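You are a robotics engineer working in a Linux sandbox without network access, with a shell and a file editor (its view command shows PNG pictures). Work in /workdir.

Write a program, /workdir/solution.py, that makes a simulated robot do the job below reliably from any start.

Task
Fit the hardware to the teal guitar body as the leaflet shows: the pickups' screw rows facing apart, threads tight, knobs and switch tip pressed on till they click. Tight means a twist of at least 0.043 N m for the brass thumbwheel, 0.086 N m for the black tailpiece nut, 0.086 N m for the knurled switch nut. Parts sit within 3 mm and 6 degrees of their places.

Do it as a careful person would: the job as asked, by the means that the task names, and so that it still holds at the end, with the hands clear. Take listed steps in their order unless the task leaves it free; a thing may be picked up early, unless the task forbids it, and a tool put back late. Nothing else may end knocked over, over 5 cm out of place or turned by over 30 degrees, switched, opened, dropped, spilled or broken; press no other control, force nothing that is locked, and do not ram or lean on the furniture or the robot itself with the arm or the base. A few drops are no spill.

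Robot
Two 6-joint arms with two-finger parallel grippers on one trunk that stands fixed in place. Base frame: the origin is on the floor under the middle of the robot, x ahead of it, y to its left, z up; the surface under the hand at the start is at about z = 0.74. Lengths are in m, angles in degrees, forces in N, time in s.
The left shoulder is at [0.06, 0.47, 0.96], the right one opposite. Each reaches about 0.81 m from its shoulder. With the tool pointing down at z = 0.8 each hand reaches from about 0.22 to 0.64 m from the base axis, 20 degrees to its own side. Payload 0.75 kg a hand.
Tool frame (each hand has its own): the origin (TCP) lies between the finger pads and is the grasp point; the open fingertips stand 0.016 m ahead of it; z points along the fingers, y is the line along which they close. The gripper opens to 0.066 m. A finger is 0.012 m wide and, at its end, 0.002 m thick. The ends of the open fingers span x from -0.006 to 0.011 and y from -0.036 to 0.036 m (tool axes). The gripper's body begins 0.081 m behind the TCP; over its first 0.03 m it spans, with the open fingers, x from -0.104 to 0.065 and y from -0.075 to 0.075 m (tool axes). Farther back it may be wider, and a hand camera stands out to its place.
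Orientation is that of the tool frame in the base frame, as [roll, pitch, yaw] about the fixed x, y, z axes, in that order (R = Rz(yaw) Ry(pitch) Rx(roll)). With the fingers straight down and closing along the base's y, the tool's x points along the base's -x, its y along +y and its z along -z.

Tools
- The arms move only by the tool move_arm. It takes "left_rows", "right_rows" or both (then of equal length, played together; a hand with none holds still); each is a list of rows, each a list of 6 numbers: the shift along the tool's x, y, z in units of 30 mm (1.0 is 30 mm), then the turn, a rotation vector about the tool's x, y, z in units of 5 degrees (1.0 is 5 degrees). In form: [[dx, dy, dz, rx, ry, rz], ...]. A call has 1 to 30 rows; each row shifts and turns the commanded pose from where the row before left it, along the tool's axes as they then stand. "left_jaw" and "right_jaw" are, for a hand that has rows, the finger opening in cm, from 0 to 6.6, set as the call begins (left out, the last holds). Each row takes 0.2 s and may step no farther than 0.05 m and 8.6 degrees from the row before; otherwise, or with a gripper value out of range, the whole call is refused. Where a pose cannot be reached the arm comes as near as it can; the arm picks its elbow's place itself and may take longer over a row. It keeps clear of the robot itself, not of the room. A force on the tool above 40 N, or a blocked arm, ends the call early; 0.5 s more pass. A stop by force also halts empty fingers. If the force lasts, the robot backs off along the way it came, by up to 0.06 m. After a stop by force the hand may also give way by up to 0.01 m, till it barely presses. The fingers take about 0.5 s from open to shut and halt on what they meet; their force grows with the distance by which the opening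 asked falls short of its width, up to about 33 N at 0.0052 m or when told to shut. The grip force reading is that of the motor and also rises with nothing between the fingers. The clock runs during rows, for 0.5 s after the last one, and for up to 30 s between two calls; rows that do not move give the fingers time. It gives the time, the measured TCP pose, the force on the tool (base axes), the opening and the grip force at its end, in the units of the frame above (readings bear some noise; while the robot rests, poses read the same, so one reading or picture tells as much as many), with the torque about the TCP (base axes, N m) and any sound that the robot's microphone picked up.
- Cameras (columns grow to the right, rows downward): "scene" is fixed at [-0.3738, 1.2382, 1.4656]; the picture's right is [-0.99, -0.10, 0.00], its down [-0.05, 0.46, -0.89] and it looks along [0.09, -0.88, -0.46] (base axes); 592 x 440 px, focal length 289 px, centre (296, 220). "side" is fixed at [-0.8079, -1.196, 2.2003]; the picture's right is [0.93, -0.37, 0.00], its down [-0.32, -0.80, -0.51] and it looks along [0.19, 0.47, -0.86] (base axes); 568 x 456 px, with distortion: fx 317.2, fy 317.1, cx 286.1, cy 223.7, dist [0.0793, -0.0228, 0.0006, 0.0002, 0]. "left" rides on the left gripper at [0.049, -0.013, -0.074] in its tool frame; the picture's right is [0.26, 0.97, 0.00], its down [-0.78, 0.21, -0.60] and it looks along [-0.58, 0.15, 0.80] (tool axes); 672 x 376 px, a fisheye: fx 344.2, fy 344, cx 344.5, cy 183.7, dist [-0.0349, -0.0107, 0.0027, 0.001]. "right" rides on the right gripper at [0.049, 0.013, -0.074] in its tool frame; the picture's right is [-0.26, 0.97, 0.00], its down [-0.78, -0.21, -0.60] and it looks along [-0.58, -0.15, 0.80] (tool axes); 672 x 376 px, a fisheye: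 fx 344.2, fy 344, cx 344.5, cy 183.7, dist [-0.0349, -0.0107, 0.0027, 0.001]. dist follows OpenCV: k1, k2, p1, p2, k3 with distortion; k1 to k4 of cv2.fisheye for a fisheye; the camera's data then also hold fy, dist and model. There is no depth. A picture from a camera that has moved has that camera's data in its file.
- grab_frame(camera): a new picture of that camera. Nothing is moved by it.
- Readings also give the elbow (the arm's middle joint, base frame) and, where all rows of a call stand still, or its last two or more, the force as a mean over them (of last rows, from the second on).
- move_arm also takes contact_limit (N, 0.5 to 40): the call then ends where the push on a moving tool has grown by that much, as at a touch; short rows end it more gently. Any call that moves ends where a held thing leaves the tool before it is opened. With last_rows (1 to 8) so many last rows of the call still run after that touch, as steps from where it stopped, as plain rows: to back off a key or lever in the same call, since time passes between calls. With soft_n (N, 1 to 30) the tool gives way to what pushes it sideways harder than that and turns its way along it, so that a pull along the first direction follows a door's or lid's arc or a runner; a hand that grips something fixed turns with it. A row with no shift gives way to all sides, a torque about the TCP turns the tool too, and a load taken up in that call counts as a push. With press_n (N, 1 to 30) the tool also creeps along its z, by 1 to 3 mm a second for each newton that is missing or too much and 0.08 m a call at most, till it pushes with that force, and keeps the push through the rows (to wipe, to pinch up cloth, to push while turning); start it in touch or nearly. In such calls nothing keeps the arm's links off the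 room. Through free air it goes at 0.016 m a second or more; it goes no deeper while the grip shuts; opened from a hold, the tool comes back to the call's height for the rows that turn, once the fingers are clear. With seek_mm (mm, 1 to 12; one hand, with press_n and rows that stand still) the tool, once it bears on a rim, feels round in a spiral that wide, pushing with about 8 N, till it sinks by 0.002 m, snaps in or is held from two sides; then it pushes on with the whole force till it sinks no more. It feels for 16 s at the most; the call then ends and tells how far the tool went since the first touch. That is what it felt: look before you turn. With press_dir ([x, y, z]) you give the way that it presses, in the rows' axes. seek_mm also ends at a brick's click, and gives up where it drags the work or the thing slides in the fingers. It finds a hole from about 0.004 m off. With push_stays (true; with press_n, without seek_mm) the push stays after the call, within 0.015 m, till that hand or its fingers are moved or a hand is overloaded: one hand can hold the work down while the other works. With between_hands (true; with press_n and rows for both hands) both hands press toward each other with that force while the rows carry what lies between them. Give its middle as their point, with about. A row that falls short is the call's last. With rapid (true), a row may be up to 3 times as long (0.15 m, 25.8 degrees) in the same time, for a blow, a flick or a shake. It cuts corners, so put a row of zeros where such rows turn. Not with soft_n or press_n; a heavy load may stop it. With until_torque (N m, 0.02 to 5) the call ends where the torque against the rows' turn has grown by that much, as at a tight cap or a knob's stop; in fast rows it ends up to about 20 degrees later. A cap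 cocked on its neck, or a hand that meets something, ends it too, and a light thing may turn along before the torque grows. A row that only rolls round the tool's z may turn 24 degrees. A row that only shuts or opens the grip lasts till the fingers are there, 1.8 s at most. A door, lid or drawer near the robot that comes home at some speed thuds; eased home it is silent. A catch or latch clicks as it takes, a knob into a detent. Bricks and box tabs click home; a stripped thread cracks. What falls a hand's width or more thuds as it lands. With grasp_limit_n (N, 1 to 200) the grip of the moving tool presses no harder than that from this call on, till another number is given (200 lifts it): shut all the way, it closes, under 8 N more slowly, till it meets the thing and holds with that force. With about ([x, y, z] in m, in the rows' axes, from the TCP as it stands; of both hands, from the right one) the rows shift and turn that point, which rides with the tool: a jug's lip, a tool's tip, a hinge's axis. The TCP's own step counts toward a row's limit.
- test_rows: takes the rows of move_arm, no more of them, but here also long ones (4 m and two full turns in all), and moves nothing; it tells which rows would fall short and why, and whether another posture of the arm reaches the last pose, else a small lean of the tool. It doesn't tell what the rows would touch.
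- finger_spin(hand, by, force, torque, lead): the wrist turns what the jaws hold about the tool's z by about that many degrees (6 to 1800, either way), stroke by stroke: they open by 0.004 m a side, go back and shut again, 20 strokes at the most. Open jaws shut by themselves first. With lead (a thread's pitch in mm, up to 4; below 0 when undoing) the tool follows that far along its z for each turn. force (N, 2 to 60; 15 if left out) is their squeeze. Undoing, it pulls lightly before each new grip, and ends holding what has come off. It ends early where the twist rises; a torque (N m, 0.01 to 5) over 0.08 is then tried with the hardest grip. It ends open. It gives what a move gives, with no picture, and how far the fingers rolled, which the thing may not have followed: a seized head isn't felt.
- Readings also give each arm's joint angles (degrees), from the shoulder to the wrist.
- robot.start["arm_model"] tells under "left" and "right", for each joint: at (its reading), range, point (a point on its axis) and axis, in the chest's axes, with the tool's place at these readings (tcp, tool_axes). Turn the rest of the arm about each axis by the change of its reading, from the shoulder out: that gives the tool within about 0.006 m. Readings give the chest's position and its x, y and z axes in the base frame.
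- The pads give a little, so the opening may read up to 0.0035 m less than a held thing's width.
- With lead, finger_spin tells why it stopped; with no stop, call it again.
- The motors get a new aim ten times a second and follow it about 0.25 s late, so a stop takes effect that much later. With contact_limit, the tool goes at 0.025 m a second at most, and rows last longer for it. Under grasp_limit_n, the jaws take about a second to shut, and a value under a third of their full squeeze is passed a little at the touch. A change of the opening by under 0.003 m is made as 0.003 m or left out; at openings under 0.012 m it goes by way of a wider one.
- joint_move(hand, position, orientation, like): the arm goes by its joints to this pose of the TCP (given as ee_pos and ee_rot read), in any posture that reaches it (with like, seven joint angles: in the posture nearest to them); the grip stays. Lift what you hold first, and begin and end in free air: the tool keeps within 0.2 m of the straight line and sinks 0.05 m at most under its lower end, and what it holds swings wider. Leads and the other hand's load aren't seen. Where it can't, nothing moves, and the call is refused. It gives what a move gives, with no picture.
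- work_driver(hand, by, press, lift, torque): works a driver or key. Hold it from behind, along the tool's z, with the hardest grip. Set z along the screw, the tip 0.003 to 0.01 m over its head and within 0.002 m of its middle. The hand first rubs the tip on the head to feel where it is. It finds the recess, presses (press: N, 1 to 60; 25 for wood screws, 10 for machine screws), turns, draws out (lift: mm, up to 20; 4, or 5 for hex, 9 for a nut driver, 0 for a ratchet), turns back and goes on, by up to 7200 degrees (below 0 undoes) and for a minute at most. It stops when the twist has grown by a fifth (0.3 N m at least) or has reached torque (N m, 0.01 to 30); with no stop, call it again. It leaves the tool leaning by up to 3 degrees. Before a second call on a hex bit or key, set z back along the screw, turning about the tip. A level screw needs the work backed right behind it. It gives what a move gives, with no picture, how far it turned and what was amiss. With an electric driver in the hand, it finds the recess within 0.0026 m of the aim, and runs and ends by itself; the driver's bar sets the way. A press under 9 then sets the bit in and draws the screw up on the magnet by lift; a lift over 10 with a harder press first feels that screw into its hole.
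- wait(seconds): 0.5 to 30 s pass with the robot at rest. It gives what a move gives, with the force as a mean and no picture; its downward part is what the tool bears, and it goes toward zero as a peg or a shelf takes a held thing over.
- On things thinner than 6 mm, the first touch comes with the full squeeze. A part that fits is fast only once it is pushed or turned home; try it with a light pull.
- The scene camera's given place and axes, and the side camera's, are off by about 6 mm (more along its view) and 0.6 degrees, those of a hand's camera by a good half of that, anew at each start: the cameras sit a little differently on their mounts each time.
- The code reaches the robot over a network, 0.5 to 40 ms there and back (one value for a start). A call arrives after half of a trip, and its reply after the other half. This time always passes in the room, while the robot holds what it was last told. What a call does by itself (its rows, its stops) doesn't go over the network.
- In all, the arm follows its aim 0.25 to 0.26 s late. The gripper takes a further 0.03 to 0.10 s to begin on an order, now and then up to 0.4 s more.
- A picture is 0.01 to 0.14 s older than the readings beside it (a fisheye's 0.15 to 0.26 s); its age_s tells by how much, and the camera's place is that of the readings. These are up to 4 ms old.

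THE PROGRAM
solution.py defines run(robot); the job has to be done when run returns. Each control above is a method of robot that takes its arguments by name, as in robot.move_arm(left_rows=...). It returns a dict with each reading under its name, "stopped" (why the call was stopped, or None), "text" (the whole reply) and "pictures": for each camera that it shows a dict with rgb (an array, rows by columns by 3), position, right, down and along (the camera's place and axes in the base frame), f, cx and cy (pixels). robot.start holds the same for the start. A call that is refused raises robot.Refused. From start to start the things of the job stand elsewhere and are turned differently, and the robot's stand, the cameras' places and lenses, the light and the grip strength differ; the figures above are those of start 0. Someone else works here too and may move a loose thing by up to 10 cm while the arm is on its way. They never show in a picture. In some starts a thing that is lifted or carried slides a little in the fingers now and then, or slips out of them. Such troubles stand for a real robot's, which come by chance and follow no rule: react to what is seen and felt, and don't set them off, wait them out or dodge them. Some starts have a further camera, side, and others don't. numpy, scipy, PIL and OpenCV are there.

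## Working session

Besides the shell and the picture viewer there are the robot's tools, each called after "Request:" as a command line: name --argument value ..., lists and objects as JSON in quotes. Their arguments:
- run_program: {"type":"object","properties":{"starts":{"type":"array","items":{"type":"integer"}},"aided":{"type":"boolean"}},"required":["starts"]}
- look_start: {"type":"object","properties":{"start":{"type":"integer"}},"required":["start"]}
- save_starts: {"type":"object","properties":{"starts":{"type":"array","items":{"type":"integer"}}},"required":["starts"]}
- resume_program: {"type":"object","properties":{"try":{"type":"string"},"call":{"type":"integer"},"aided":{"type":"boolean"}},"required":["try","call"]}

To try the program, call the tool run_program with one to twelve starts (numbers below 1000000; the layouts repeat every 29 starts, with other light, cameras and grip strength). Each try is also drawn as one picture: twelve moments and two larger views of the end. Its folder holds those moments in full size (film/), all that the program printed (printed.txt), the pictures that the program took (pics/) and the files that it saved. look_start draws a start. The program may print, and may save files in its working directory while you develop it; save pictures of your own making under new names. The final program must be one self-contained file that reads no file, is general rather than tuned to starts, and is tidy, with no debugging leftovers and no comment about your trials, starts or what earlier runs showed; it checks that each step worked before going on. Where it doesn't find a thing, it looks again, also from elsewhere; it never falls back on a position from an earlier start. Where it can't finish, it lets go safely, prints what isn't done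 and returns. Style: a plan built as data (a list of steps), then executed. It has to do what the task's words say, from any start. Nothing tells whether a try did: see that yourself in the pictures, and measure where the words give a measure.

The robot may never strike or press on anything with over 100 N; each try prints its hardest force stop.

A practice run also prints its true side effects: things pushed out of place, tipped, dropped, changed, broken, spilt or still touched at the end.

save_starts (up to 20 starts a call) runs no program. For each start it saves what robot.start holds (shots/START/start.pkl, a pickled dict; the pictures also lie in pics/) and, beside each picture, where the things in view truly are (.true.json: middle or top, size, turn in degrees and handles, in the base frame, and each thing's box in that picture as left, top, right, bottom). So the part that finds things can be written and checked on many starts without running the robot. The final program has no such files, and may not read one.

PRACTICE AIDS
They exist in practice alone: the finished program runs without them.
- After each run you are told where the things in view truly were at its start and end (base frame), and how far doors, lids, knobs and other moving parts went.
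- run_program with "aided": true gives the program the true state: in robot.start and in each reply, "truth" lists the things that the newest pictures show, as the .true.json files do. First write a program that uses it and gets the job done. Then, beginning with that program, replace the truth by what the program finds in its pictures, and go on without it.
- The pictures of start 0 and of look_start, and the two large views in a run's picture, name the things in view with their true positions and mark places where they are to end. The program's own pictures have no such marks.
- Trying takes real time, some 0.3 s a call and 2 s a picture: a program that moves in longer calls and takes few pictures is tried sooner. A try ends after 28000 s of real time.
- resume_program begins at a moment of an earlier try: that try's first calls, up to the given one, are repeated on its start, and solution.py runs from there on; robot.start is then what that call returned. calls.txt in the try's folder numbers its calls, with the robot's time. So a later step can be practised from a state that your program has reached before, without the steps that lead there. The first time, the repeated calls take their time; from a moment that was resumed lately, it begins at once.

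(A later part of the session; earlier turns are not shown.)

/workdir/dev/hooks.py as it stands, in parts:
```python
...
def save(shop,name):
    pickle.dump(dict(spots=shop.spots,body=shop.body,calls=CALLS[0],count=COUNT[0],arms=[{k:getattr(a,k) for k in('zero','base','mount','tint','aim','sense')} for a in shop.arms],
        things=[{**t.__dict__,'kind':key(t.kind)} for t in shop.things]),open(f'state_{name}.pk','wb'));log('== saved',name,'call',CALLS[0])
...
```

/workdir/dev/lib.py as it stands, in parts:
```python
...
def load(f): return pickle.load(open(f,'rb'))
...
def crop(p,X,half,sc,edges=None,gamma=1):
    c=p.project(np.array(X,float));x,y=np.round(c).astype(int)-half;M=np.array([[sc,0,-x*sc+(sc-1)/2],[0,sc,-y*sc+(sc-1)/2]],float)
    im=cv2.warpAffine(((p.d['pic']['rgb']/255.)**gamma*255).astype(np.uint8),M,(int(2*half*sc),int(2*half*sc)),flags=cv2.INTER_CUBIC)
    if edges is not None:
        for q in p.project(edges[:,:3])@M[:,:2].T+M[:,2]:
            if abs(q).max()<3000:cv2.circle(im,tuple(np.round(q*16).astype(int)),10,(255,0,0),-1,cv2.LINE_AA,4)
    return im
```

Request:
run_program --starts '[1029,1035,1052,1055,1013]'

```text
start 1029: the program ran to its end; ended at 839 s after 380 calls; force stops 0; side effects: none; picture: runs/044_start1029/film.png
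truly, at the start (base frame, m): teal guitar body middle [0.426, 0.047, 0.776], turned -98.0 degrees; covered pickup middle [0.342, 0.411, 0.752], turned -99.0 degrees; cream pickup ring middle [0.427, 0.314, 0.744], turned -89.0 degrees; covered pickup middle [0.755, 0.324, 0.752], turned -25.0 degrees; cream pickup ring middle [0.504, 0.402, 0.744], turned -108.0 degrees; six-saddle bridge middle [0.313, 0.332, 0.747], turned -60.0 degrees; chrome tailpiece middle [0.623, 0.387, 0.747], turned 125.0 degrees; cream control panel middle [0.338, -0.318, 0.756], turned -90.0 degrees; output jack middle [0.283, -0.447, 0.753], turned 121.0 degrees; round switch plate middle [0.685, -0.346, 0.741], turned -57.0 degrees; black pickguard middle [0.573, -0.277, 0.749], turned -90.0 degrees; brass thumbwheel middle [0.263, -0.25, 0.744], turned -95.0 degrees; black tailpiece nut middle [0.485, -0.388, 0.747], turned 21.0 degrees; brass thumbwheel middle [0.392, -0.359, 0.744], turned 171.0 degrees; black tailpiece nut middle [0.333, -0.504, 0.747], turned 154.0 degrees; chrome dome knob middle [0.424, -0.458, 0.75], turned -42.0 degrees
truly, at the end (base frame, m): teal guitar body middle [0.426, 0.047, 0.776], turned -98.0 degrees; covered pickup middle [0.428, 0.054, 0.787], turned 83.0 degrees; cream pickup ring middle [0.427, 0.314, 0.744], turned -89.0 degrees; covered pickup middle [0.829, 0.341, 0.752], turned -40.0 degrees; cream pickup ring middle [0.504, 0.402, 0.744], turned -108.0 degrees; six-saddle bridge middle [0.313, 0.332, 0.747], turned -60.0 degrees; chrome tailpiece middle [0.623, 0.387, 0.747], turned 125.0 degrees; cream control panel middle [0.338, -0.318, 0.756], turned -90.0 degrees; output jack middle [0.283, -0.447, 0.753], turned 121.0 degrees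; round switch plate middle [0.685, -0.346, 0.741], turned -57.0 degrees; black pickguard middle [0.573, -0.277, 0.749], turned -90.0 degrees; brass thumbwheel middle [0.263, -0.25, 0.744], turned -95.0 degrees; black tailpiece nut middle [0.485, -0.388, 0.747], turned 21.0 degrees; black tailpiece nut middle [0.333, -0.504, 0.747], turned 154.0 degrees; chrome dome knob middle [0.424, -0.458, 0.75], turned -42.0 degrees; chrome dome knob middle [0.591, -0.441, 0.75], turned 100.0 degrees
neck pickup: no arm can bring the pickup to its place
neck pickup: no arm can bring the pickup to its place
neck pickup: no arm can bring the pickup to its place
neck pickup: no arm can bring the pickup to its place
neck pickup: no arm can bring the pickup to its place
neck pickup: no arm can bring the pickup to its place
neck pickup: no arm can bring the pickup to its place
Stopped: a pickup is nowhere to be seen.
Not done: neck pickup, pickup ring 1, pickup ring 2, thumbwheel 1, thumbwheel 2, bridge, tailpiece, tailpiece nut 1, tailpiece nut 2, output jack, control panel, knob 1, knob 2, knob 3, knob 4, pickguard, switch plate, switch nut, switch tip

start 1035: the program ran to its end; ended at 2345 s after 1314 calls; force stops 0; side effects: none; picture: runs/044_start1035/film.png
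truly, at the start (base frame, m): teal guitar body middle [0.447, 0.027, 0.776], turned -90.0 degrees; covered pickup middle [0.294, 0.289, 0.752], turned -95.0 degrees; cream pickup ring middle [0.487, 0.356, 0.744], turned -95.0 degrees; covered pickup middle [0.32, 0.383, 0.752], turned 76.0 degrees; cream pickup ring middle [0.715, 0.344, 0.744], turned 177.0 degrees; six-saddle bridge middle [0.586, 0.407, 0.747], turned 149.0 degrees; chrome tailpiece middle [0.597, 0.304, 0.747], turned 93.0 degrees; cream control panel middle [0.315, -0.381, 0.756], turned -81.0 degrees; output jack middle [0.703, -0.277, 0.753], turned 77.0 degrees; round switch plate middle [0.561, -0.386, 0.746], turned -125.0 degrees; black pickguard middle [0.574, -0.268, 0.749], turned -94.0 degrees; brass thumbwheel middle [0.393, -0.229, 0.744], turned -71.0 degrees; black tailpiece nut middle [0.472, -0.254, 0.747], turned 175.0 degrees; brass thumbwheel middle [0.428, -0.316, 0.744], turned 135.0 degrees; black tailpiece nut middle [0.518, -0.289, 0.747], turned -96.0 degrees; chrome dome knob middle [0.431, -0.375, 0.75], turned 40.0 degrees
truly, at the end (base frame, m): teal guitar body middle [0.446, 0.027, 0.776], turned -90.0 degrees; covered pickup middle [0.447, 0.036, 0.787], turned 90.0 degrees; cream pickup ring middle [0.447, 0.036, 0.791], turned -90.0 degrees; covered pickup middle [0.447, -0.057, 0.787], turned -90.0 degrees; cream pickup ring middle [0.447, -0.057, 0.791], turned -90.0 degrees; six-saddle bridge middle [0.447, 0.089, 0.804], turned 90.0 degrees; chrome tailpiece middle [0.447, 0.138, 0.796], turned 90.0 degrees; cream control panel middle [0.34, 0.113, 0.787], turned 98.0 degrees; output jack middle [0.417, 0.198, 0.784], turned 148.0 degrees; round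 switch plate middle [0.541, -0.119, 0.788], turned -131.0 degrees; black pickguard middle [0.365, -0.062, 0.795], turned -90.0 degrees; brass thumbwheel middle [0.484, 0.088, 0.793], turned 45.0 degrees; black tailpiece nut middle [0.487, 0.138, 0.803], turned -139.0 degrees; brass thumbwheel middle [0.41, 0.088, 0.793], turned -160.0 degrees; black tailpiece nut middle [0.405, 0.138, 0.803], turned -46.0 degrees; chrome dome knob middle [0.338, 0.132, 0.802], turned 90.0 degrees
neck pickup: the left arm was stopped on its way: stopped in row 5 (left hand): the held thing left the tool; the commanded pose is now the measured one
bridge: the bridge is not in the fingers
control panel: the right arm was stopped on its way: stopped in row 5 (right hand): the held thing left the tool; the commanded pose is now the measured one
All the hardware is fitted.

start 1052: the program ran to its end; ended at 2286 s after 1292 calls; force stops 1, the hardest at 40 N; side effects: none; picture: runs/044_start1052/film.png
truly, at the start (base frame, m): teal guitar body middle [0.447, 0.027, 0.776], turned -90.0 degrees; covered pickup middle [0.308, 0.281, 0.752], turned -72.0 degrees; cream pickup ring middle [0.571, 0.395, 0.744], turned 79.0 degrees; covered pickup middle [0.331, 0.382, 0.752], turned 57.0 degrees; cream pickup ring middle [0.44, 0.337, 0.744], turned -165.0 degrees; six-saddle bridge middle [0.57, 0.301, 0.747], turned 79.0 degrees; chrome tailpiece middle [0.739, 0.348, 0.747], turned -24.0 degrees; cream control panel middle [0.311, -0.432, 0.756], turned 111.0 degrees; output jack middle [0.477, -0.458, 0.753], turned 86.0 degrees; round switch plate middle [0.696, -0.342, 0.741], turned -57.0 degrees; black pickguard middle [0.574, -0.268, 0.749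], turned -95.0 degrees; brass thumbwheel middle [0.429, -0.424, 0.744], turned -180.0 degrees; black tailpiece nut middle [0.417, -0.221, 0.747], turned -79.0 degrees; brass thumbwheel middle [0.714, -0.407, 0.744], turned -46.0 degrees; black tailpiece nut middle [0.529, -0.471, 0.747], turned -82.0 degrees; chrome dome knob middle [0.354, -0.267, 0.75], turned 55.0 degrees
truly, at the end (base frame, m): teal guitar body middle [0.452, 0.028, 0.776], turned -89.0 degrees; covered pickup middle [0.452, 0.037, 0.787], turned 91.0 degrees; cream pickup ring middle [0.454, -0.056, 0.791], turned -89.0 degrees; covered pickup middle [0.453, -0.056, 0.787], turned -89.0 degrees; cream pickup ring middle [0.453, 0.036, 0.791], turned -89.0 degrees; six-saddle bridge middle [0.451, 0.089, 0.804], turned 91.0 degrees; chrome tailpiece middle [0.451, 0.14, 0.796], turned -89.0 degrees; cream control panel middle [0.345, 0.113, 0.787], turned 99.0 degrees; output jack middle [0.419, 0.199, 0.784], turned 163.0 degrees; round switch plate middle [0.55, -0.117, 0.788], turned 32.0 degrees; black pickguard middle [0.372, -0.062, 0.795], turned -89.0 degrees; brass thumbwheel middle [0.488, 0.09, 0.793], turned -111.0 degrees; black tailpiece nut middle [0.491, 0.14, 0.803], turned -47.0 degrees; brass thumbwheel middle [0.414, 0.088, 0.793], turned 26.0 degrees; black tailpiece nut middle [0.409, 0.138, 0.803], turned -16.0 degrees; chrome dome knob middle [0.342, 0.132, 0.802], turned 88.0 degrees
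neck pickup: the right arm was stopped on its way: stopped in row 6 (right hand): the held thing left the tool; the commanded pose is now the measured one
All the hardware is fitted.

start 1055: the program ran to its end; ended at 2549 s after 1503 calls; force stops 0; side effects: none; picture: runs/044_start1055/film.png
truly, at the start (base frame, m): teal guitar body middle [0.497, 0.078, 0.776], turned -90.0 degrees; covered pickup middle [0.346, 0.368, 0.752], turned 29.0 degrees; cream pickup ring middle [0.45, 0.366, 0.744], turned -58.0 degrees; covered pickup middle [0.378, 0.467, 0.752], turned -136.0 degrees; cream pickup ring middle [0.499, 0.454, 0.744], turned -89.0 degrees; six-saddle bridge middle [0.598, 0.438, 0.747], turned 31.0 degrees; chrome tailpiece middle [0.739, 0.382, 0.747], turned 2.0 degrees; cream control panel middle [0.426, -0.24, 0.756], turned -64.0 degrees; output jack middle [0.528, -0.184, 0.753], turned -47.0 degrees; round switch plate middle [0.629, -0.351, 0.749], turned -70.0 degrees; black pickguard middle [0.623, -0.226, 0.749], turned -90.0 degrees; brass thumbwheel middle [0.407, -0.415, 0.744], turned 133.0 degrees; black tailpiece nut middle [0.575, -0.33, 0.747], turned 55.0 degrees; brass thumbwheel middle [0.684, -0.261, 0.744], turned 102.0 degrees; black tailpiece nut middle [0.522, -0.307, 0.747], turned 73.0 degrees; chrome dome knob middle [0.347, -0.453, 0.75], turned 157.0 degrees
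truly, at the end (base frame, m): teal guitar body middle [0.465, 0.07, 0.776], turned -101.0 degrees; covered pickup middle [0.468, 0.078, 0.787], turned 79.0 degrees; cream pickup ring middle [0.468, 0.078, 0.791], turned -100.0 degrees; covered pickup middle [0.45, -0.013, 0.787], turned -101.0 degrees; cream pickup ring middle [0.45, -0.014, 0.791], turned 80.0 degrees; six-saddle bridge middle [0.477, 0.129, 0.804], turned 79.0 degrees; chrome tailpiece middle [0.486, 0.179, 0.796], turned -100.0 degrees; cream control panel middle [0.378, 0.174, 0.787], turned -93.0 degrees; output jack middle [0.469, 0.243, 0.784], turned -12.0 degrees; round switch plate middle [0.531, -0.093, 0.788], turned 120.0 degrees; black pickguard middle [0.369, -0.002, 0.795], turned -101.0 degrees; brass thumbwheel middle [0.513, 0.123, 0.793], turned -172.0 degrees; black tailpiece nut middle [0.446, 0.186, 0.803], turned 83.0 degrees; brass thumbwheel middle [0.441, 0.136, 0.793], turned 139.0 degrees; black tailpiece nut middle [0.527, 0.171, 0.803], turned 104.0 degrees; chrome dome knob middle [0.379, 0.192, 0.802], turned -132.0 degrees
tailpiece nut 1: the tailpiece nut lies badly in the fingers
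switch plate: the switch plate lies badly in the fingers
switch plate: the switch plate is not in the fingers
All the hardware is fitted.

start 1013: the program ran to its end; ended at 2524 s after 1509 calls; force stops 0; side effects: none; picture: runs/044_start1013/film.png
truly, at the start (base frame, m): teal guitar body middle [0.497, -0.023, 0.776], turned -90.0 degrees; covered pickup middle [0.357, 0.268, 0.752], turned 17.0 degrees; cream pickup ring middle [0.526, 0.259, 0.744], turned -83.0 degrees; covered pickup middle [0.355, 0.364, 0.752], turned -132.0 degrees; cream pickup ring middle [0.459, 0.363, 0.744], turned -49.0 degrees; six-saddle bridge middle [0.624, 0.261, 0.747], turned -24.0 degrees; chrome tailpiece middle [0.701, 0.203, 0.747], turned 174.0 degrees; cream control panel middle [0.346, -0.349, 0.756], turned -95.0 degrees; output jack middle [0.716, -0.335, 0.753], turned -102.0 degrees; round switch plate middle [0.563, -0.463, 0.741], turned -52.0 degrees; black pickguard middle [0.605, -0.319, 0.749], turned -91.0 degrees; brass thumbwheel middle [0.308, -0.138, 0.744], turned 95.0 degrees; black tailpiece nut middle [0.531, -0.331, 0.747], turned 48.0 degrees; brass thumbwheel middle [0.578, -0.409, 0.744], turned 161.0 degrees; black tailpiece nut middle [0.356, -0.464, 0.747], turned 180.0 degrees; chrome dome knob middle [0.701, -0.254, 0.75], turned -35.0 degrees
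truly, at the end (base frame, m): teal guitar body middle [0.496, -0.023, 0.776], turned -90.0 degrees; covered pickup middle [0.497, -0.108, 0.787], turned -90.0 degrees; cream pickup ring middle [0.498, -0.107, 0.791], turned 90.0 degrees; covered pickup middle [0.497, -0.014, 0.787], turned 90.0 degrees; cream pickup ring middle [0.498, -0.014, 0.791], turned 90.0 degrees; six-saddle bridge middle [0.497, 0.038, 0.804], turned -90.0 degrees; chrome tailpiece middle [0.496, 0.088, 0.796], turned -90.0 degrees; cream control panel middle [0.39, 0.063, 0.787], turned 98.0 degrees; output jack middle [0.466, 0.147, 0.784], turned -20.0 degrees; round switch plate middle [0.591, -0.17, 0.788], turned 177.0 degrees; black pickguard middle [0.415, -0.112, 0.795], turned -90.0 degrees; brass thumbwheel middle [0.533, 0.038, 0.793], turned 119.0 degrees; black tailpiece nut middle [0.455, 0.088, 0.803], turned 89.0 degrees; brass thumbwheel middle [0.459, 0.038, 0.793], turned -177.0 degrees; black tailpiece nut middle [0.537, 0.088, 0.803], turned -169.0 degrees; chrome dome knob middle [0.392, 0.044, 0.802], turned 5.0 degrees
pickup ring 1: the left arm was stopped on its way: stopped in row 9 (left hand): the held thing left the tool; the commanded pose is now the measured one
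thumbwheel 2: the fingers did not get around the thumbwheel
All the hardware is fitted.
```

```bash
cd /workdir; ls runs | tail -20; ls runs/044_start1029; ls runs/044_start1029/pics | head -50; cat runs/044_start1029/printed.txt | tail -40; md5sum solution.py dev/final_044.py
```

```text
038_start1009
039_start1000
039_start1002
039_start1006
040_start1010
040_start1011
040_start1031
041_start1000
041_start1006
041_start1023
041_start1026
042_start1000
042_start206
042_start226
043_start1002
044_start1013
044_start1029
044_start1035
044_start1052
044_start1055
calls.txt
film
film.png
pics
printed.txt
solution.py
000_left.json
000_left.png
000_right.json
000_right.png
000_scene.json
000_scene.png
000_side.json
000_side.png
003_left.json
003_left.png
006_left.json
006_left.png
008_left.json
008_left.png
011_left.json
011_left.png
013_left.json
013_left.png
016_left.json
016_left.png
018_left.json
018_left.png
021_left.json
021_left.png
023_left.json
023_left.png
027_right.json
027_right.png
029_right.json
029_right.png
032_right.json
032_right.png
035_right.json
035_right.png
038_right.json
038_right.png
041_right.json
041_right.png
043_right.json
043_right.png
046_right.json
046_right.png
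048_right.json
048_right.png
051_right.json
051_right.png
053_right.json
053_right.png
055_right.json
055_right.png
neck pickup: no arm can bring the pickup to its place
neck pickup: no arm can bring the pickup to its place
neck pickup: no arm can bring the pickup to its place
neck pickup: no arm can bring the pickup to its place
neck pickup: no arm can bring the pickup to its place
neck pickup: no arm can bring the pickup to its place
neck pickup: no arm can bring the pickup to its place
Stopped: a pickup is nowhere to be seen.
Not done: neck pickup, pickup ring 1, pickup ring 2, thumbwheel 1, thumbwheel 2, bridge, tailpiece, tailpiece nut 1, tailpiece nut 2, output jack, control panel, knob 1, knob 2, knob 3, knob 4, pickguard, switch plate, switch nut, switch tip
ef8d635cdbff8afa1694a85d99be1433  solution.py
ef8d635cdbff8afa1694a85d99be1433  dev/final_044.py
```

```bash
cd /workdir; cat runs/044_start1029/calls.txt | cut -c1-230 | head -220
```

```text
1 1.4 s move_arm
2 4.7 s move_arm
3 4.7 s grab_frame
4 6.9 s move_arm
5 6.9 s grab_frame
6 10.8 s move_arm
7 10.8 s grab_frame
8 15.9 s move_arm
9 15.9 s grab_frame
10 19.0 s move_arm
11 19.0 s grab_frame
12 25.2 s move_arm
13 25.2 s grab_frame
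14 29.1 s move_arm
15 29.1 s grab_frame
16 33.1 s move_arm
17 33.1 s grab_frame
18 35.6 s move_arm
19 35.6 s grab_frame
20 38.4 s move_arm
21 40.1 s move_arm
22 40.1 s grab_frame
23 42.9 s move_arm
24 42.9 s grab_frame
25 46.9 s move_arm
26 46.9 s grab_frame
27 53.2 s move_arm
28 53.2 s grab_frame
29 60.2 s move_arm
30 60.2 s grab_frame
31 65.9 s move_arm
32 65.9 s grab_frame
33 69.9 s move_arm
34 69.9 s grab_frame
35 74.2 s move_arm
36 74.2 s grab_frame
37 78.5 s move_arm
38 78.5 s grab_frame
39 81.5 s move_arm
40 81.5 s grab_frame
41 83.7 s move_arm
42 83.7 s grab_frame
43 85.6 s move_arm
44 85.6 s grab_frame
45 87.4 s move_arm
46 87.4 s grab_frame
47 89.3 s move_arm
48 89.3 s grab_frame
49 90.7 s move_arm
50 90.7 s grab_frame
51 92.3 s move_arm
52 92.3 s grab_frame
53 93.8 s move_arm
54 93.8 s grab_frame
55 95.4 s move_arm
56 95.4 s grab_frame
57 97.4 s move_arm
58 97.4 s grab_frame
59 99.3 s move_arm
60 102.0 s move_arm
61 102.0 s grab_frame
62 104.0 s move_arm
63 104.0 s grab_frame
64 105.8 s move_arm
65 105.8 s grab_frame
66 107.5 s move_arm
67 107.5 s grab_frame
68 109.5 s move_arm
69 109.5 s grab_frame
70 110.8 s move_arm
71 110.8 s grab_frame
72 112.4 s move_arm
73 112.4 s grab_frame
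74 145.9 s move_arm
75 145.9 s grab_frame
76 147.6 s move_arm
77 148.5 s move_arm
78 149.9 s move_arm
79 150.8 s move_arm
80 151.8 s move_arm
81 152.7 s move_arm
82 154.4 s move_arm
83 161.1 s move_arm
84 162.4 s move_arm
85 162.4 s grab_frame
86 163.5 s move_arm
87 164.5 s move_arm
88 165.4 s move_arm
89 166.4 s move_arm
90 167.3 s move_arm
91 168.2 s move_arm
92 169.2 s move_arm
93 170.1 s move_arm
94 171.1 s move_arm
95 172.2 s move_arm
96 173.3 s move_arm
97 174.4 s move_arm
98 175.7 s move_arm
99 175.7 s grab_frame
100 185.5 s move_arm
101 185.5 s grab_frame
102 188.8 s move_arm
103 190.6 s move_arm
104 192.3 s move_arm
105 196.4 s move_arm
106 197.3 s move_arm
107 198.7 s move_arm
108 202.4 s move_arm
109 202.4 s grab_frame
110 209.0 s move_arm
111 210.4 s move_arm
112 210.4 s grab_frame
113 217.0 s move_arm
114 217.9 s move_arm
115 217.9 s grab_frame
116 223.8 s move_arm
117 224.7 s move_arm
118 224.7 s grab_frame
119 231.2 s move_arm
120 231.2 s grab_frame
121 239.4 s move_arm
122 239.4 s grab_frame
123 247.0 s move_arm
124 247.0 s grab_frame
125 253.0 s move_arm
126 253.0 s grab_frame
127 259.8 s move_arm
128 263.1 s move_arm
129 263.1 s grab_frame
130 269.2 s move_arm
131 269.2 s grab_frame
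132 276.3 s move_arm
133 280.0 s move_arm
134 283.8 s move_arm
135 283.8 s grab_frame
136 290.0 s move_arm
137 290.0 s grab_frame
138 299.7 s move_arm
139 299.7 s grab_frame
140 305.6 s move_arm
141 305.6 s grab_frame
142 311.7 s move_arm
143 315.0 s move_arm
144 315.0 s grab_frame
145 320.5 s move_arm
146 320.5 s grab_frame
147 327.6 s move_arm
148 331.4 s move_arm
149 334.9 s move_arm
150 334.9 s grab_frame
151 341.1 s move_arm
152 341.1 s grab_frame
153 349.0 s move_arm
154 349.0 s grab_frame
155 356.4 s move_arm
156 356.4 s grab_frame
157 361.6 s move_arm
158 361.6 s grab_frame
159 368.6 s move_arm
160 372.0 s move_arm
161 372.0 s grab_frame
162 378.1 s move_arm
163 378.1 s grab_frame
164 385.6 s move_arm
165 388.7 s move_arm
166 388.7 s grab_frame
167 392.3 s move_arm
168 392.3 s grab_frame
169 398.3 s move_arm
170 398.3 s grab_frame
171 409.4 s move_arm
172 413.1 s move_arm
173 413.1 s grab_frame
174 419.0 s move_arm
175 419.0 s grab_frame
176 428.6 s move_arm
177 428.6 s grab_frame
178 434.4 s move_arm
179 434.4 s grab_frame
180 441.3 s move_arm
181 444.6 s move_arm
182 444.6 s grab_frame
183 450.7 s move_arm
184 450.7 s grab_frame
185 456.9 s move_arm
186 456.9 s grab_frame
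187 459.1 s move_arm
188 459.1 s grab_frame
189 461.0 s move_arm
190 461.0 s grab_frame
191 462.8 s move_arm
192 462.8 s grab_frame
193 464.8 s move_arm
194 464.9 s grab_frame
195 466.2 s move_arm
196 466.2 s grab_frame
197 467.8 s move_arm
198 467.8 s grab_frame
199 469.3 s move_arm
200 469.3 s grab_frame
201 470.9 s move_arm
202 470.9 s grab_frame
203 472.9 s move_arm
204 472.9 s grab_frame
205 474.8 s move_arm
206 477.5 s move_arm
207 477.5 s grab_frame
208 479.5 s move_arm
209 479.5 s grab_frame
210 481.2 s move_arm
211 481.2 s grab_frame
212 483.0 s move_arm
213 483.0 s grab_frame
214 484.9 s move_arm
215 484.9 s grab_frame
216 486.3 s move_arm
217 486.3 s grab_frame
218 487.9 s move_arm
219 487.9 s grab_frame
220 521.0 s move_arm
```

View /workdir/runs/044_start1029/film.png

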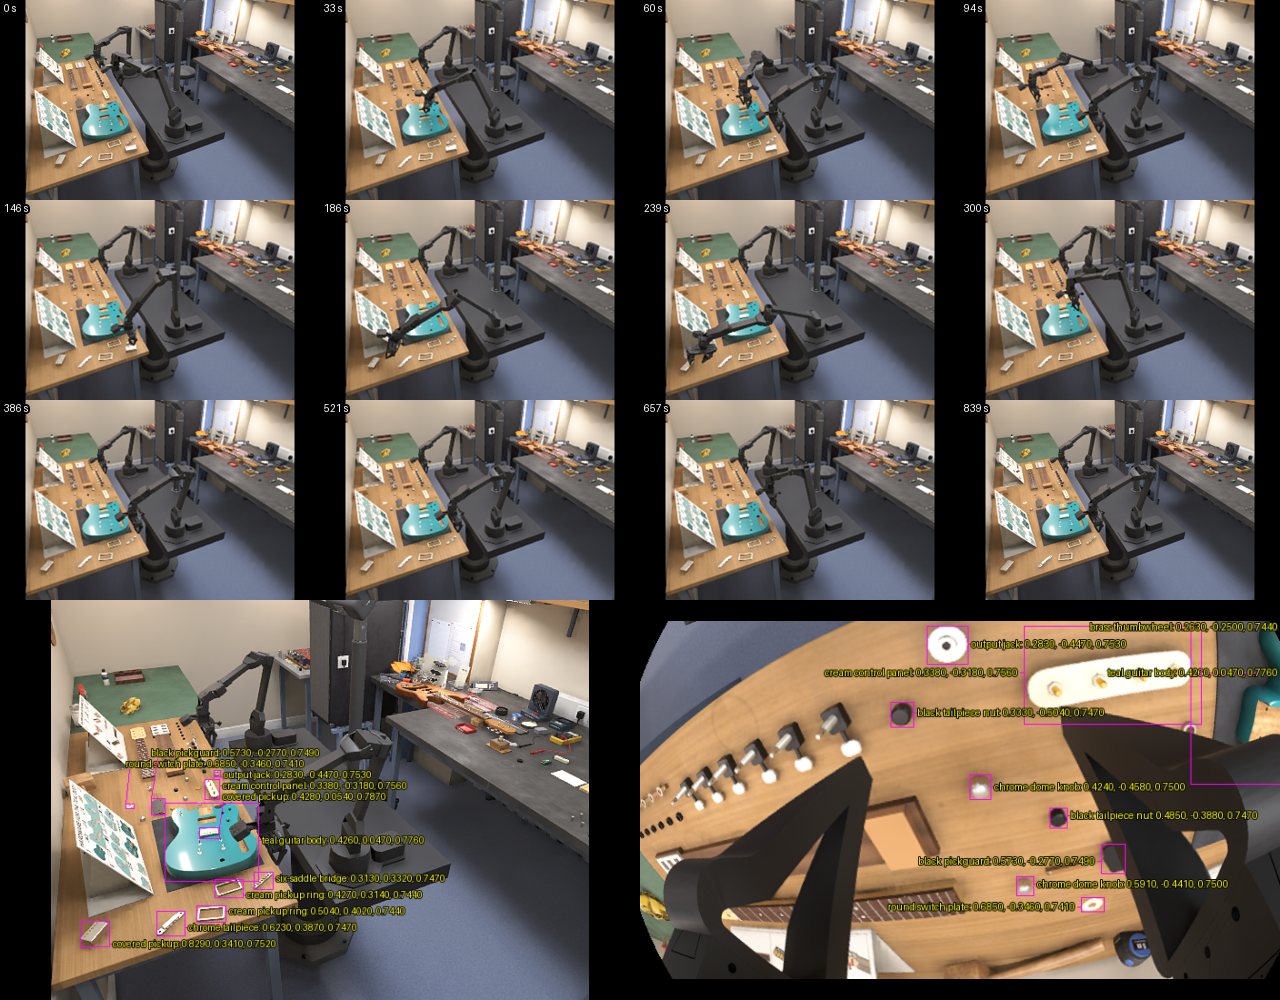

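```bash
cd /workdir; ls runs/044_start1029/pics/*.png | sed -n 30,75p | xargs -n1 basename | tr '\n' ' '; ls runs/044_start1029/film; grep -n "def draw_in" -A75 solution.py | head -200
```

```text
067_right.png 069_right.png 071_right.png 075_left.png 077_left.png 080_left.png 082_left.png 084_left.png 086_left.png 089_left.png 092_left.png 103_left.png 119_left.png 122_left.png 131_left.png 135_left.png 138_left.png 142_left.png 144_left.png 147_left.png 149_left.png 152_left.png 155_right.png 158_right.png 163_left.png 165_left.png 168_left.png 170_left.png 173_right.png 176_right.png 180_left.png 183_left.png 185_left.png 187_left.png 190_left.png 193_right.png 195_right.png 199_left.png 201_left.png 203_left.png 207_left.png 209_left.png 211_left.png 214_left.png 217_right.png 219_right.png 00_0s.png
01_33s.png
02_60s.png
03_94s.png
04_146s.png
05_186s.png
06_239s.png
07_300s.png
08_386s.png
09_521s.png
10_657s.png
11_839s.png
1650:    def draw_in(self, thing):
1651-        """Draws a far part toward the nearer arm, a long one by its end so that it also turns; tells whether the fingers could get at it."""
1652-        arm = self.nearer_arm(thing.pose[:3, 3])
1653-        tool, _ = self.purchase(arm, thing, thing.pose)
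1654-        if tool is not None:
1655-            self.take_turn(arm)
1656-            tool, atop = self.purchase(arm, thing, self.inspect(arm, thing, tool @ shift(z=-10)))
1657-        if tool is None:
1658-            return False
1659-        way = self.freest_way(arm, thing)
1660-        if atop:
1661-            self.drag(arm, tool, 55 * way)
1662-        else:
1663-            self.shove(arm, tool, 66 * way, 8)
1664-        self.things.remove(thing)
1665-        found = self.find(thing.kind, [shift(*45 * way) @ thing.pose])
1666-        self.things[self.things.index(found)] = thing
1667-        vars(thing).update(vars(found))
1668-        return True
1669-
1670-    def too_far(self, thing, leg):
1671-        """Whether a long or flat part on the table had better be drawn nearer than be taken as a leg has it."""
1672-        distance = min(np.hypot(*(thing.pose[:3, 3] - arm.shoulder)[:2]) for arm in self.arms)
1673-        if thing.aboard or thing.kind.righted:
1674-            return False
1675-        return distance > REACH + 85 if thing.kind is PLATE else distance > REACH and thing.kind.period and leg.cost > 15
1676-
1677-    def draw_near(self, seat):
1678-        """Swings the neck end of the body toward the robot, with the fingers in the neck pocket, until a seat is within easy reach."""
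1679-        arm, left = self.arms[1], 60 - self.drawn
1680-        way = min(1.07 * (np.hypot(*((self.body @ seat)[:3, 3] - arm.shoulder)[:2]) - 598), left)
1681-        if way > 12:
1682-            self.take_turn(arm)
1683-            self.look_at(apply(self.body, [130, 0, 0]), 0)
1684-            start = self.fingertip_at(arm, apply(self.body, [178, -14, -9]), [bearing(self.body[:2, 1])])
1685-            self.drawn += way
1686-            self.shove(arm, start, -(way + 10) * self.body[:3, 1], 7)
1687-            angle = np.degrees((-24 - apply(inverse(self.body), arm.tool[:3, 3])[1]) / 273)
1688-            self.move_body(self.body @ shift(-95) @ turn(z=-max(angle, 0)) @ shift(95))
1689-            self.look_at(apply(self.body, [100, 0, 0]), 0)
1690-
1691-    def bring(self, thing, seat, step):
1692-        """Takes a part in the hand that can fit it, if need be by way of spare places; returns the arm and the place."""
1693-        if thing.kind is PLATE and tilt(thing.pose) > 10 and not thing.aboard:
1694-            self.ease_down(thing)
1695-        for count in range(12):
1696-            leg = route(self.arms, self.relief(thing), self.body, thing, raised(self.body @ seat, step.floor), step.care,
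1697-                        self.vacant(thing))
1698-            arm, body, kind = leg.arm, self.body, thing.kind
1699-            if count < 3 and self.too_far(thing, leg) and self.draw_in(thing):
1700-                continue
1701-            if arm is None:
1702-                self.misses.append(Thing(kind, thing.pose))
1703-                raise Trouble(f"no arm can bring the {kind.name} to its place")
1704-            self.take_turn(arm)
1705-            seen = nearest_alike(kind, self.inspect(arm, thing, leg.start @ leg.approach), leg.start)
1706-            if thing.kind is not kind or abs(offset(leg.start, seen)[[0, 1, 5]]).max() > 12 or np.isinf(arm.effort(seen @ leg.approach, 0)):
1707-                continue
1708-            self.pick(thing, leg, seen)
1709-            final = leg.last and not thing.kind.righted
1710-            tools = self.body @ inverse(body) @ leg.ends @ leg.grasp
1711-            costs = efforts(arm, self.relief(thing), tools, thing.kind.width + 5, final * step.care) + leg.extras
1712-            place = inverse(body) @ leg.ends[costs.argmin() if np.isfinite(costs.min()) else leg.end]
1713-            if final:
1714-                return arm, raised(place, -step.floor)
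1715-            self.put_down(arm, thing, place)
1716-            if leg.last:
1717-                thing.kind, frame = thing.kind.righted
1718-                thing.pose, thing.sure = thing.pose @ frame, thing.kind.righted is not None
1719-        raise Trouble(f"the {thing.kind.name} could not be brought to its place")
1720-
1721-    def free_hand(self):
1722-        """Puts a held part back where it was taken from, and lifts the hand clear of everything."""
1723-        arm, thing = self.busy, next((thing for thing in self.things if thing.held is not None), None)
1724-        arm.anchor()
1725-        for _ in range(2):
```

```bash
cd /workdir; python3 - <<'E'
from PIL import Image, ImageDraw
import json
names=['000_scene','003_left','008_left','013_left','016_left','018_left','021_left','023_left','092_left','103_left','119_left','122_left']
W=Image.new('RGB',(672*3,376*4))
for i,n in enumerate(names):
    im=Image.open(f'runs/044_start1029/pics/{n}.png').convert('RGB').resize((672,376))
    j=json.load(open(f'runs/044_start1029/pics/{n}.json'))
    ImageDraw.Draw(im).text((4,4),n+' '+str([round(v,3) for v in j.get('position',[])]),fill='red')
    W.paste(im,(672*(i%3),376*(i//3)))
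W.save('/tmp/m.png')
E
sed -n 1560,1650p solution.py
```

```text
        self.check_grip(arm, thing)

    def height(self, arm, thing, place):
        return (arm.tool @ thing.held)[2, 3] - (self.body @ place)[2, 3]

    def let_go(self, arm, thing, place):
        arm.set_jaw(thing.kind.width + 7, 3)
        thing.held, thing.pose, thing.aboard = None, self.body @ place, place[2, 3] > -30

    def back_off(self, arm, thing, proud=0.0):
        """Draws the open fingers off a part, which may stand proud of its place."""
        top = np.vstack(thing.solids)[:, 2].max() + proud
        rise = max(top + 6 - apply(arm.tool, PAD)[:, 2].min(), 3)
        arm.move(arm.within_reach(arm.tool @ shift(z=rise / arm.tool[2, 2])), step=5)

    def put_down(self, arm, thing, place):
        self.hover(arm, thing, place, 12)
        arm.move(arm.within_reach(self.holding_at(thing, place, 4)), step=6)
        self.guide(arm, thing, place, -0.5, across=3, height=0.8, tries=3)
        landed = pose((arm.tool @ thing.held)[:3, 3] - UP * self.height(arm, thing, place), (self.body @ place)[:3, :3])
        self.let_go(arm, thing, inverse(self.body) @ landed)
        self.back_off(arm, thing)

    def shove(self, arm, start, way, lag):
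        """Sets the nearly shut fingers down at a pose and draws them along a way, unless they fall behind by lag."""
        arm.travel(arm.within_reach(raised(start, 20)), jaw=9)
        arm.settle(start, across=1.5, height=0.7, tries=5)
        for share in np.linspace(0, 1, int(np.linalg.norm(way) / 6) + 2)[1:]:
            goal = shift(*share * way) @ start
            arm.settle(goal, across=2.5, height=1.2, tries=2)
            if np.hypot(*arm.miss(goal)[:2]) > lag:
                break
        arm.move(arm.within_reach(shift(*-4 * unit(way)) @ arm.tool), arm.within_reach(raised(arm.tool, 20)), step=6)

    def drag(self, arm, start, way):
        """Sets the nearly shut fingers down at a pose and draws them along a way while they bear on what is under them."""
        arm.travel(arm.within_reach(raised(start, 20)), jaw=9)
        arm.settle(start, across=1.5, height=1.0)
        arm.bear(3)
        arm.send([arm.shifted(share * way) for share in np.linspace(0, 1, 19)[1:]], free=False)
        arm.bear(0, 2)
        arm.move(arm.within_reach(raised(arm.tool, 20)), step=6)

    def fingertip_at(self, arm, point, headings):
        """The easiest pose, of those with some headings, in which the ends of the fingers come down to a point."""
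        options = np.array([arm.within_reach(tool_pose(point + FINGERTIP * UP, heading)) for heading in headings])
        return reaching(options[arm.effort(options).argmin()], point)

    def ease_down(self, thing):
        """Where the switch plate leans steeply on a rail, pushes it down until the fingers can get at its middle."""
        arm = self.nearer_arm(thing.pose[:3, 3])
        self.take_turn(arm)
        for height in (3.5, 1.5, None):
            point = thing.pose[:3, 3]
            seen = self.inspect(arm, thing, arm.within_reach(tool_pose(point + 15 * UP, bearing(point - arm.shoulder))))
            thing.pose = raised(thing.pose, TABLE - np.vstack(thing.solids)[:, 2].min())
            if tilt(seen) < 8:
                return
            downhill = bearing(seen[:2, 2])
            reach = max(RAILS / np.tan(np.radians(tilt(seen))) - thing.kind.radius * seen[2, 2], 0)
            rail = shift(*seen[:2, 3], TABLE) @ turn(z=downhill) @ shift(-reach - 4)
            if tilt(seen) < 19 or height is None:
                return self.things.append(Thing(RAIL, rail))
            start = apply(rail, [reach - 23, 0, RAILS + height + seen[2, 3] - thing.pose[2, 3]])
            self.shove(arm, self.fingertip_at(arm, start, (downhill, downhill + 180)), (23 - reach) * rail[:3, 0], 4)
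            thing.pose = rail @ shift(14, 0, 5) @ turn(y=17)

    def purchase(self, arm, thing, where):
        """A pose in which the fingers reach behind one end of a long part, or else onto or into a broad one; and whether it is the latter."""
        kind, inward = thing.kind, unit((arm.shoulder - where[:3, 3]) * [1, 1, 0])
        side, nearer = np.where(inward @ where[:3, :2] > 0, 1, -1) * [-1, 1]
        (width, length), whole, around = kind.corners[:, :2].max(0), self.relief(), self.relief(thing)
        behind = [((side * (width + gap), end * (length - 13), max(kind.grip, 2)), whole) for end in (nearer, -nearer) for gap in range(8, 30, 2)]
        atop = [((side * x, end * (length - 19), kind.height if kind.hollow is None else 2), around) for x in (0, 8 - width) for end in (nearer, 0, -nearer)]
        for spot, relief in behind * (kind.period > 0) + atop * (kind.width > 30):
            point = apply(where, spot)
            tools = np.array([reaching(tool_pose(point, bearing(-inward), lean), point) for lean in range(0, 51, 2)])
            clear = np.all([relief.clearance(shift(*way * inward) @ tools, 13) > 0 for way in (0, 2, 4)], axis=0)
            costs = np.where(clear, arm.effort(tools), np.inf)
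            if np.isfinite(costs.min()):
                return tools[costs.argmin()], relief is around
        return None, False

    def freest_way(self, arm, thing):
        """The direction, roughly toward an arm, in which the least is in a part's way."""
        relief, inward = self.relief(thing), bearing(arm.shoulder - thing.pose[:3, 3])
        ground = apply(thing.pose, np.mgrid[-1:1:5j, -1:1:11j, 0:1].reshape(3, -1).T * thing.kind.corners.max(0))
        ways = [turn(z=inward + angle)[:3, 0] for angle in (0, 15, -15, 30, -30)]
        return min(ways, key=lambda way: sum((relief.bulk[relief.cells(ground + far * way)] > TABLE).sum() for far in (20, 40, 60)))

    def draw_in(self, thing):
```

View /tmp/m.png

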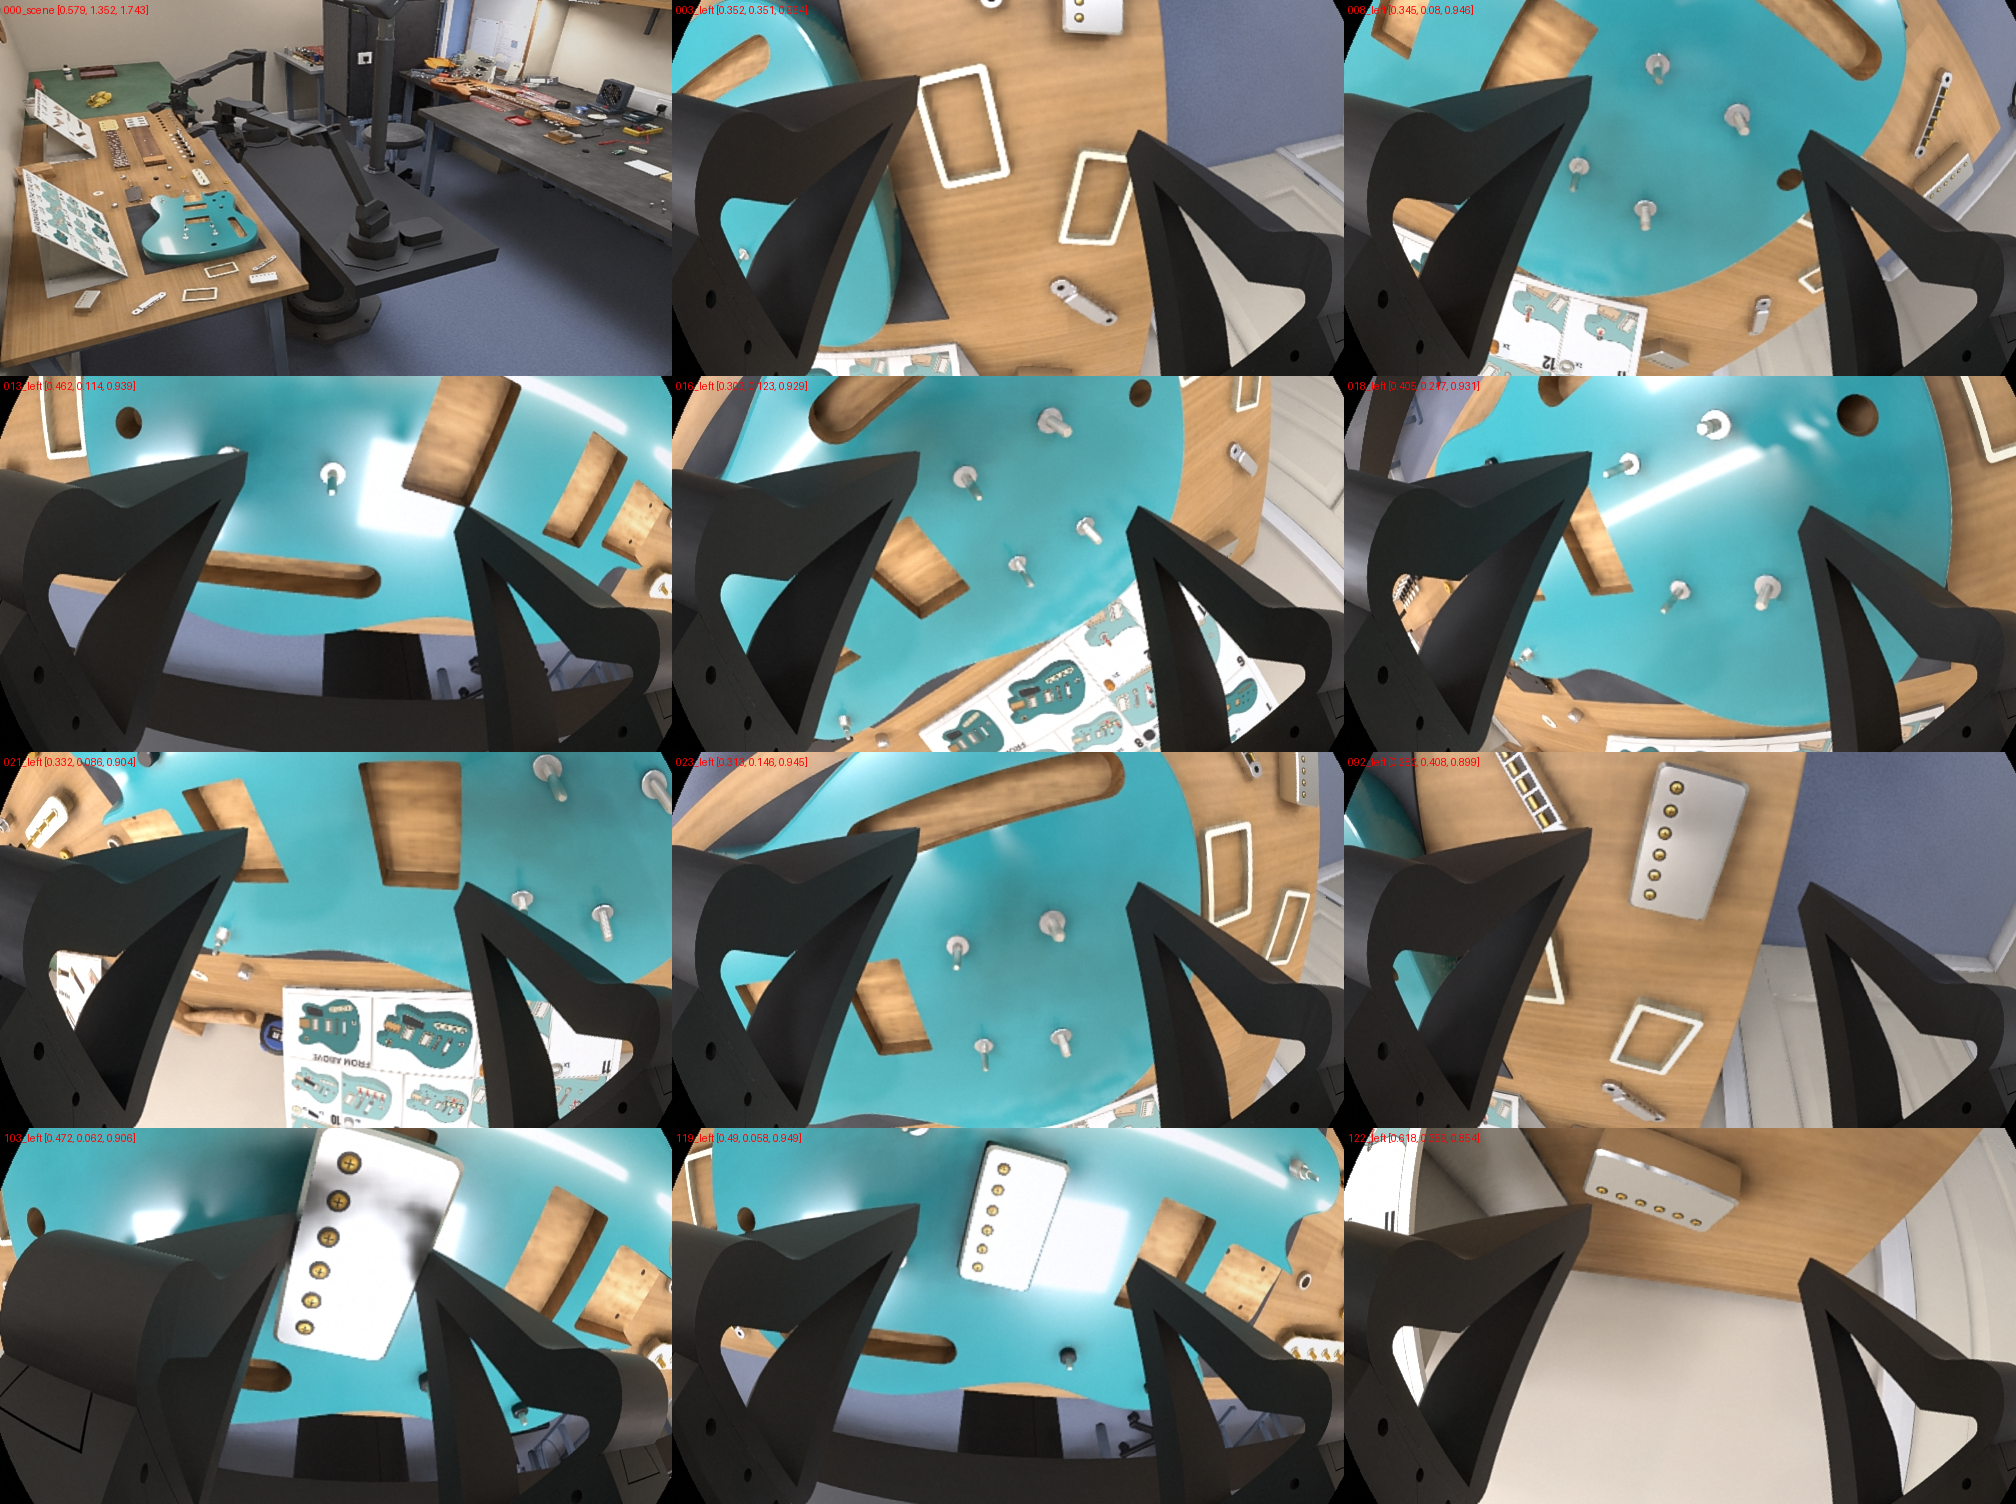

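```bash
cd /workdir; python3 - <<'E'
from PIL import Image, ImageDraw
import json
W=Image.new('RGB',(672*3,376*3))
names=['122_left','131_left','135_left','138_left','142_left','144_left']
for i,n in enumerate(names):
    im=Image.open(f'runs/044_start1029/pics/{n}.png').convert('RGB').resize((672,376))
    j=json.load(open(f'runs/044_start1029/pics/{n}.json'))
    ImageDraw.Draw(im).text((4,4),n+' '+str([round(v,3) for v in j.get('position',[])]),fill='red')
    W.paste(im,(672*(i%3),376*(i//3)))
for i,n in enumerate(['04_146s','05_186s','06_239s']):
    im=Image.open(f'runs/044_start1029/film/{n}.png').convert('RGB')
    print(im.size)
    w,h=im.size
    W.paste(im.crop((0,int(h*.55),int(w*.55),h)).resize((672,376)),(672*i,376*2))
W.save('/tmp/m.png')
E
cat runs/044_start1029/pics/122_left.json; cat runs/044_start1029/pics/131_left.json
```

```text
(640, 400)
(640, 400)
(640, 400)
{"position": [0.6184, 0.3586, 0.8539], "right": [-0.028, 0.9804, -0.1949], "down": [0.2544, 0.1955, 0.9471], "along": [0.9667, -0.023, -0.2549], "f": 344.2, "cx": 344.5, "cy": 183.7, "fy": 344.0, "dist": [-0.0349, -0.0107, 0.0027, 0.001], "model": "fisheye", "age_s": 0.201}{"position": [0.588, 0.3433, 0.9383], "right": [-0.2185, 0.9736, -0.0661], "down": [0.7248, 0.2073, 0.657], "along": [0.6534, 0.0957, -0.751], "f": 344.2, "cx": 344.5, "cy": 183.7, "fy": 344.0, "dist": [-0.0349, -0.0107, 0.0027, 0.001], "model": "fisheye", "age_s": 0.196}
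```

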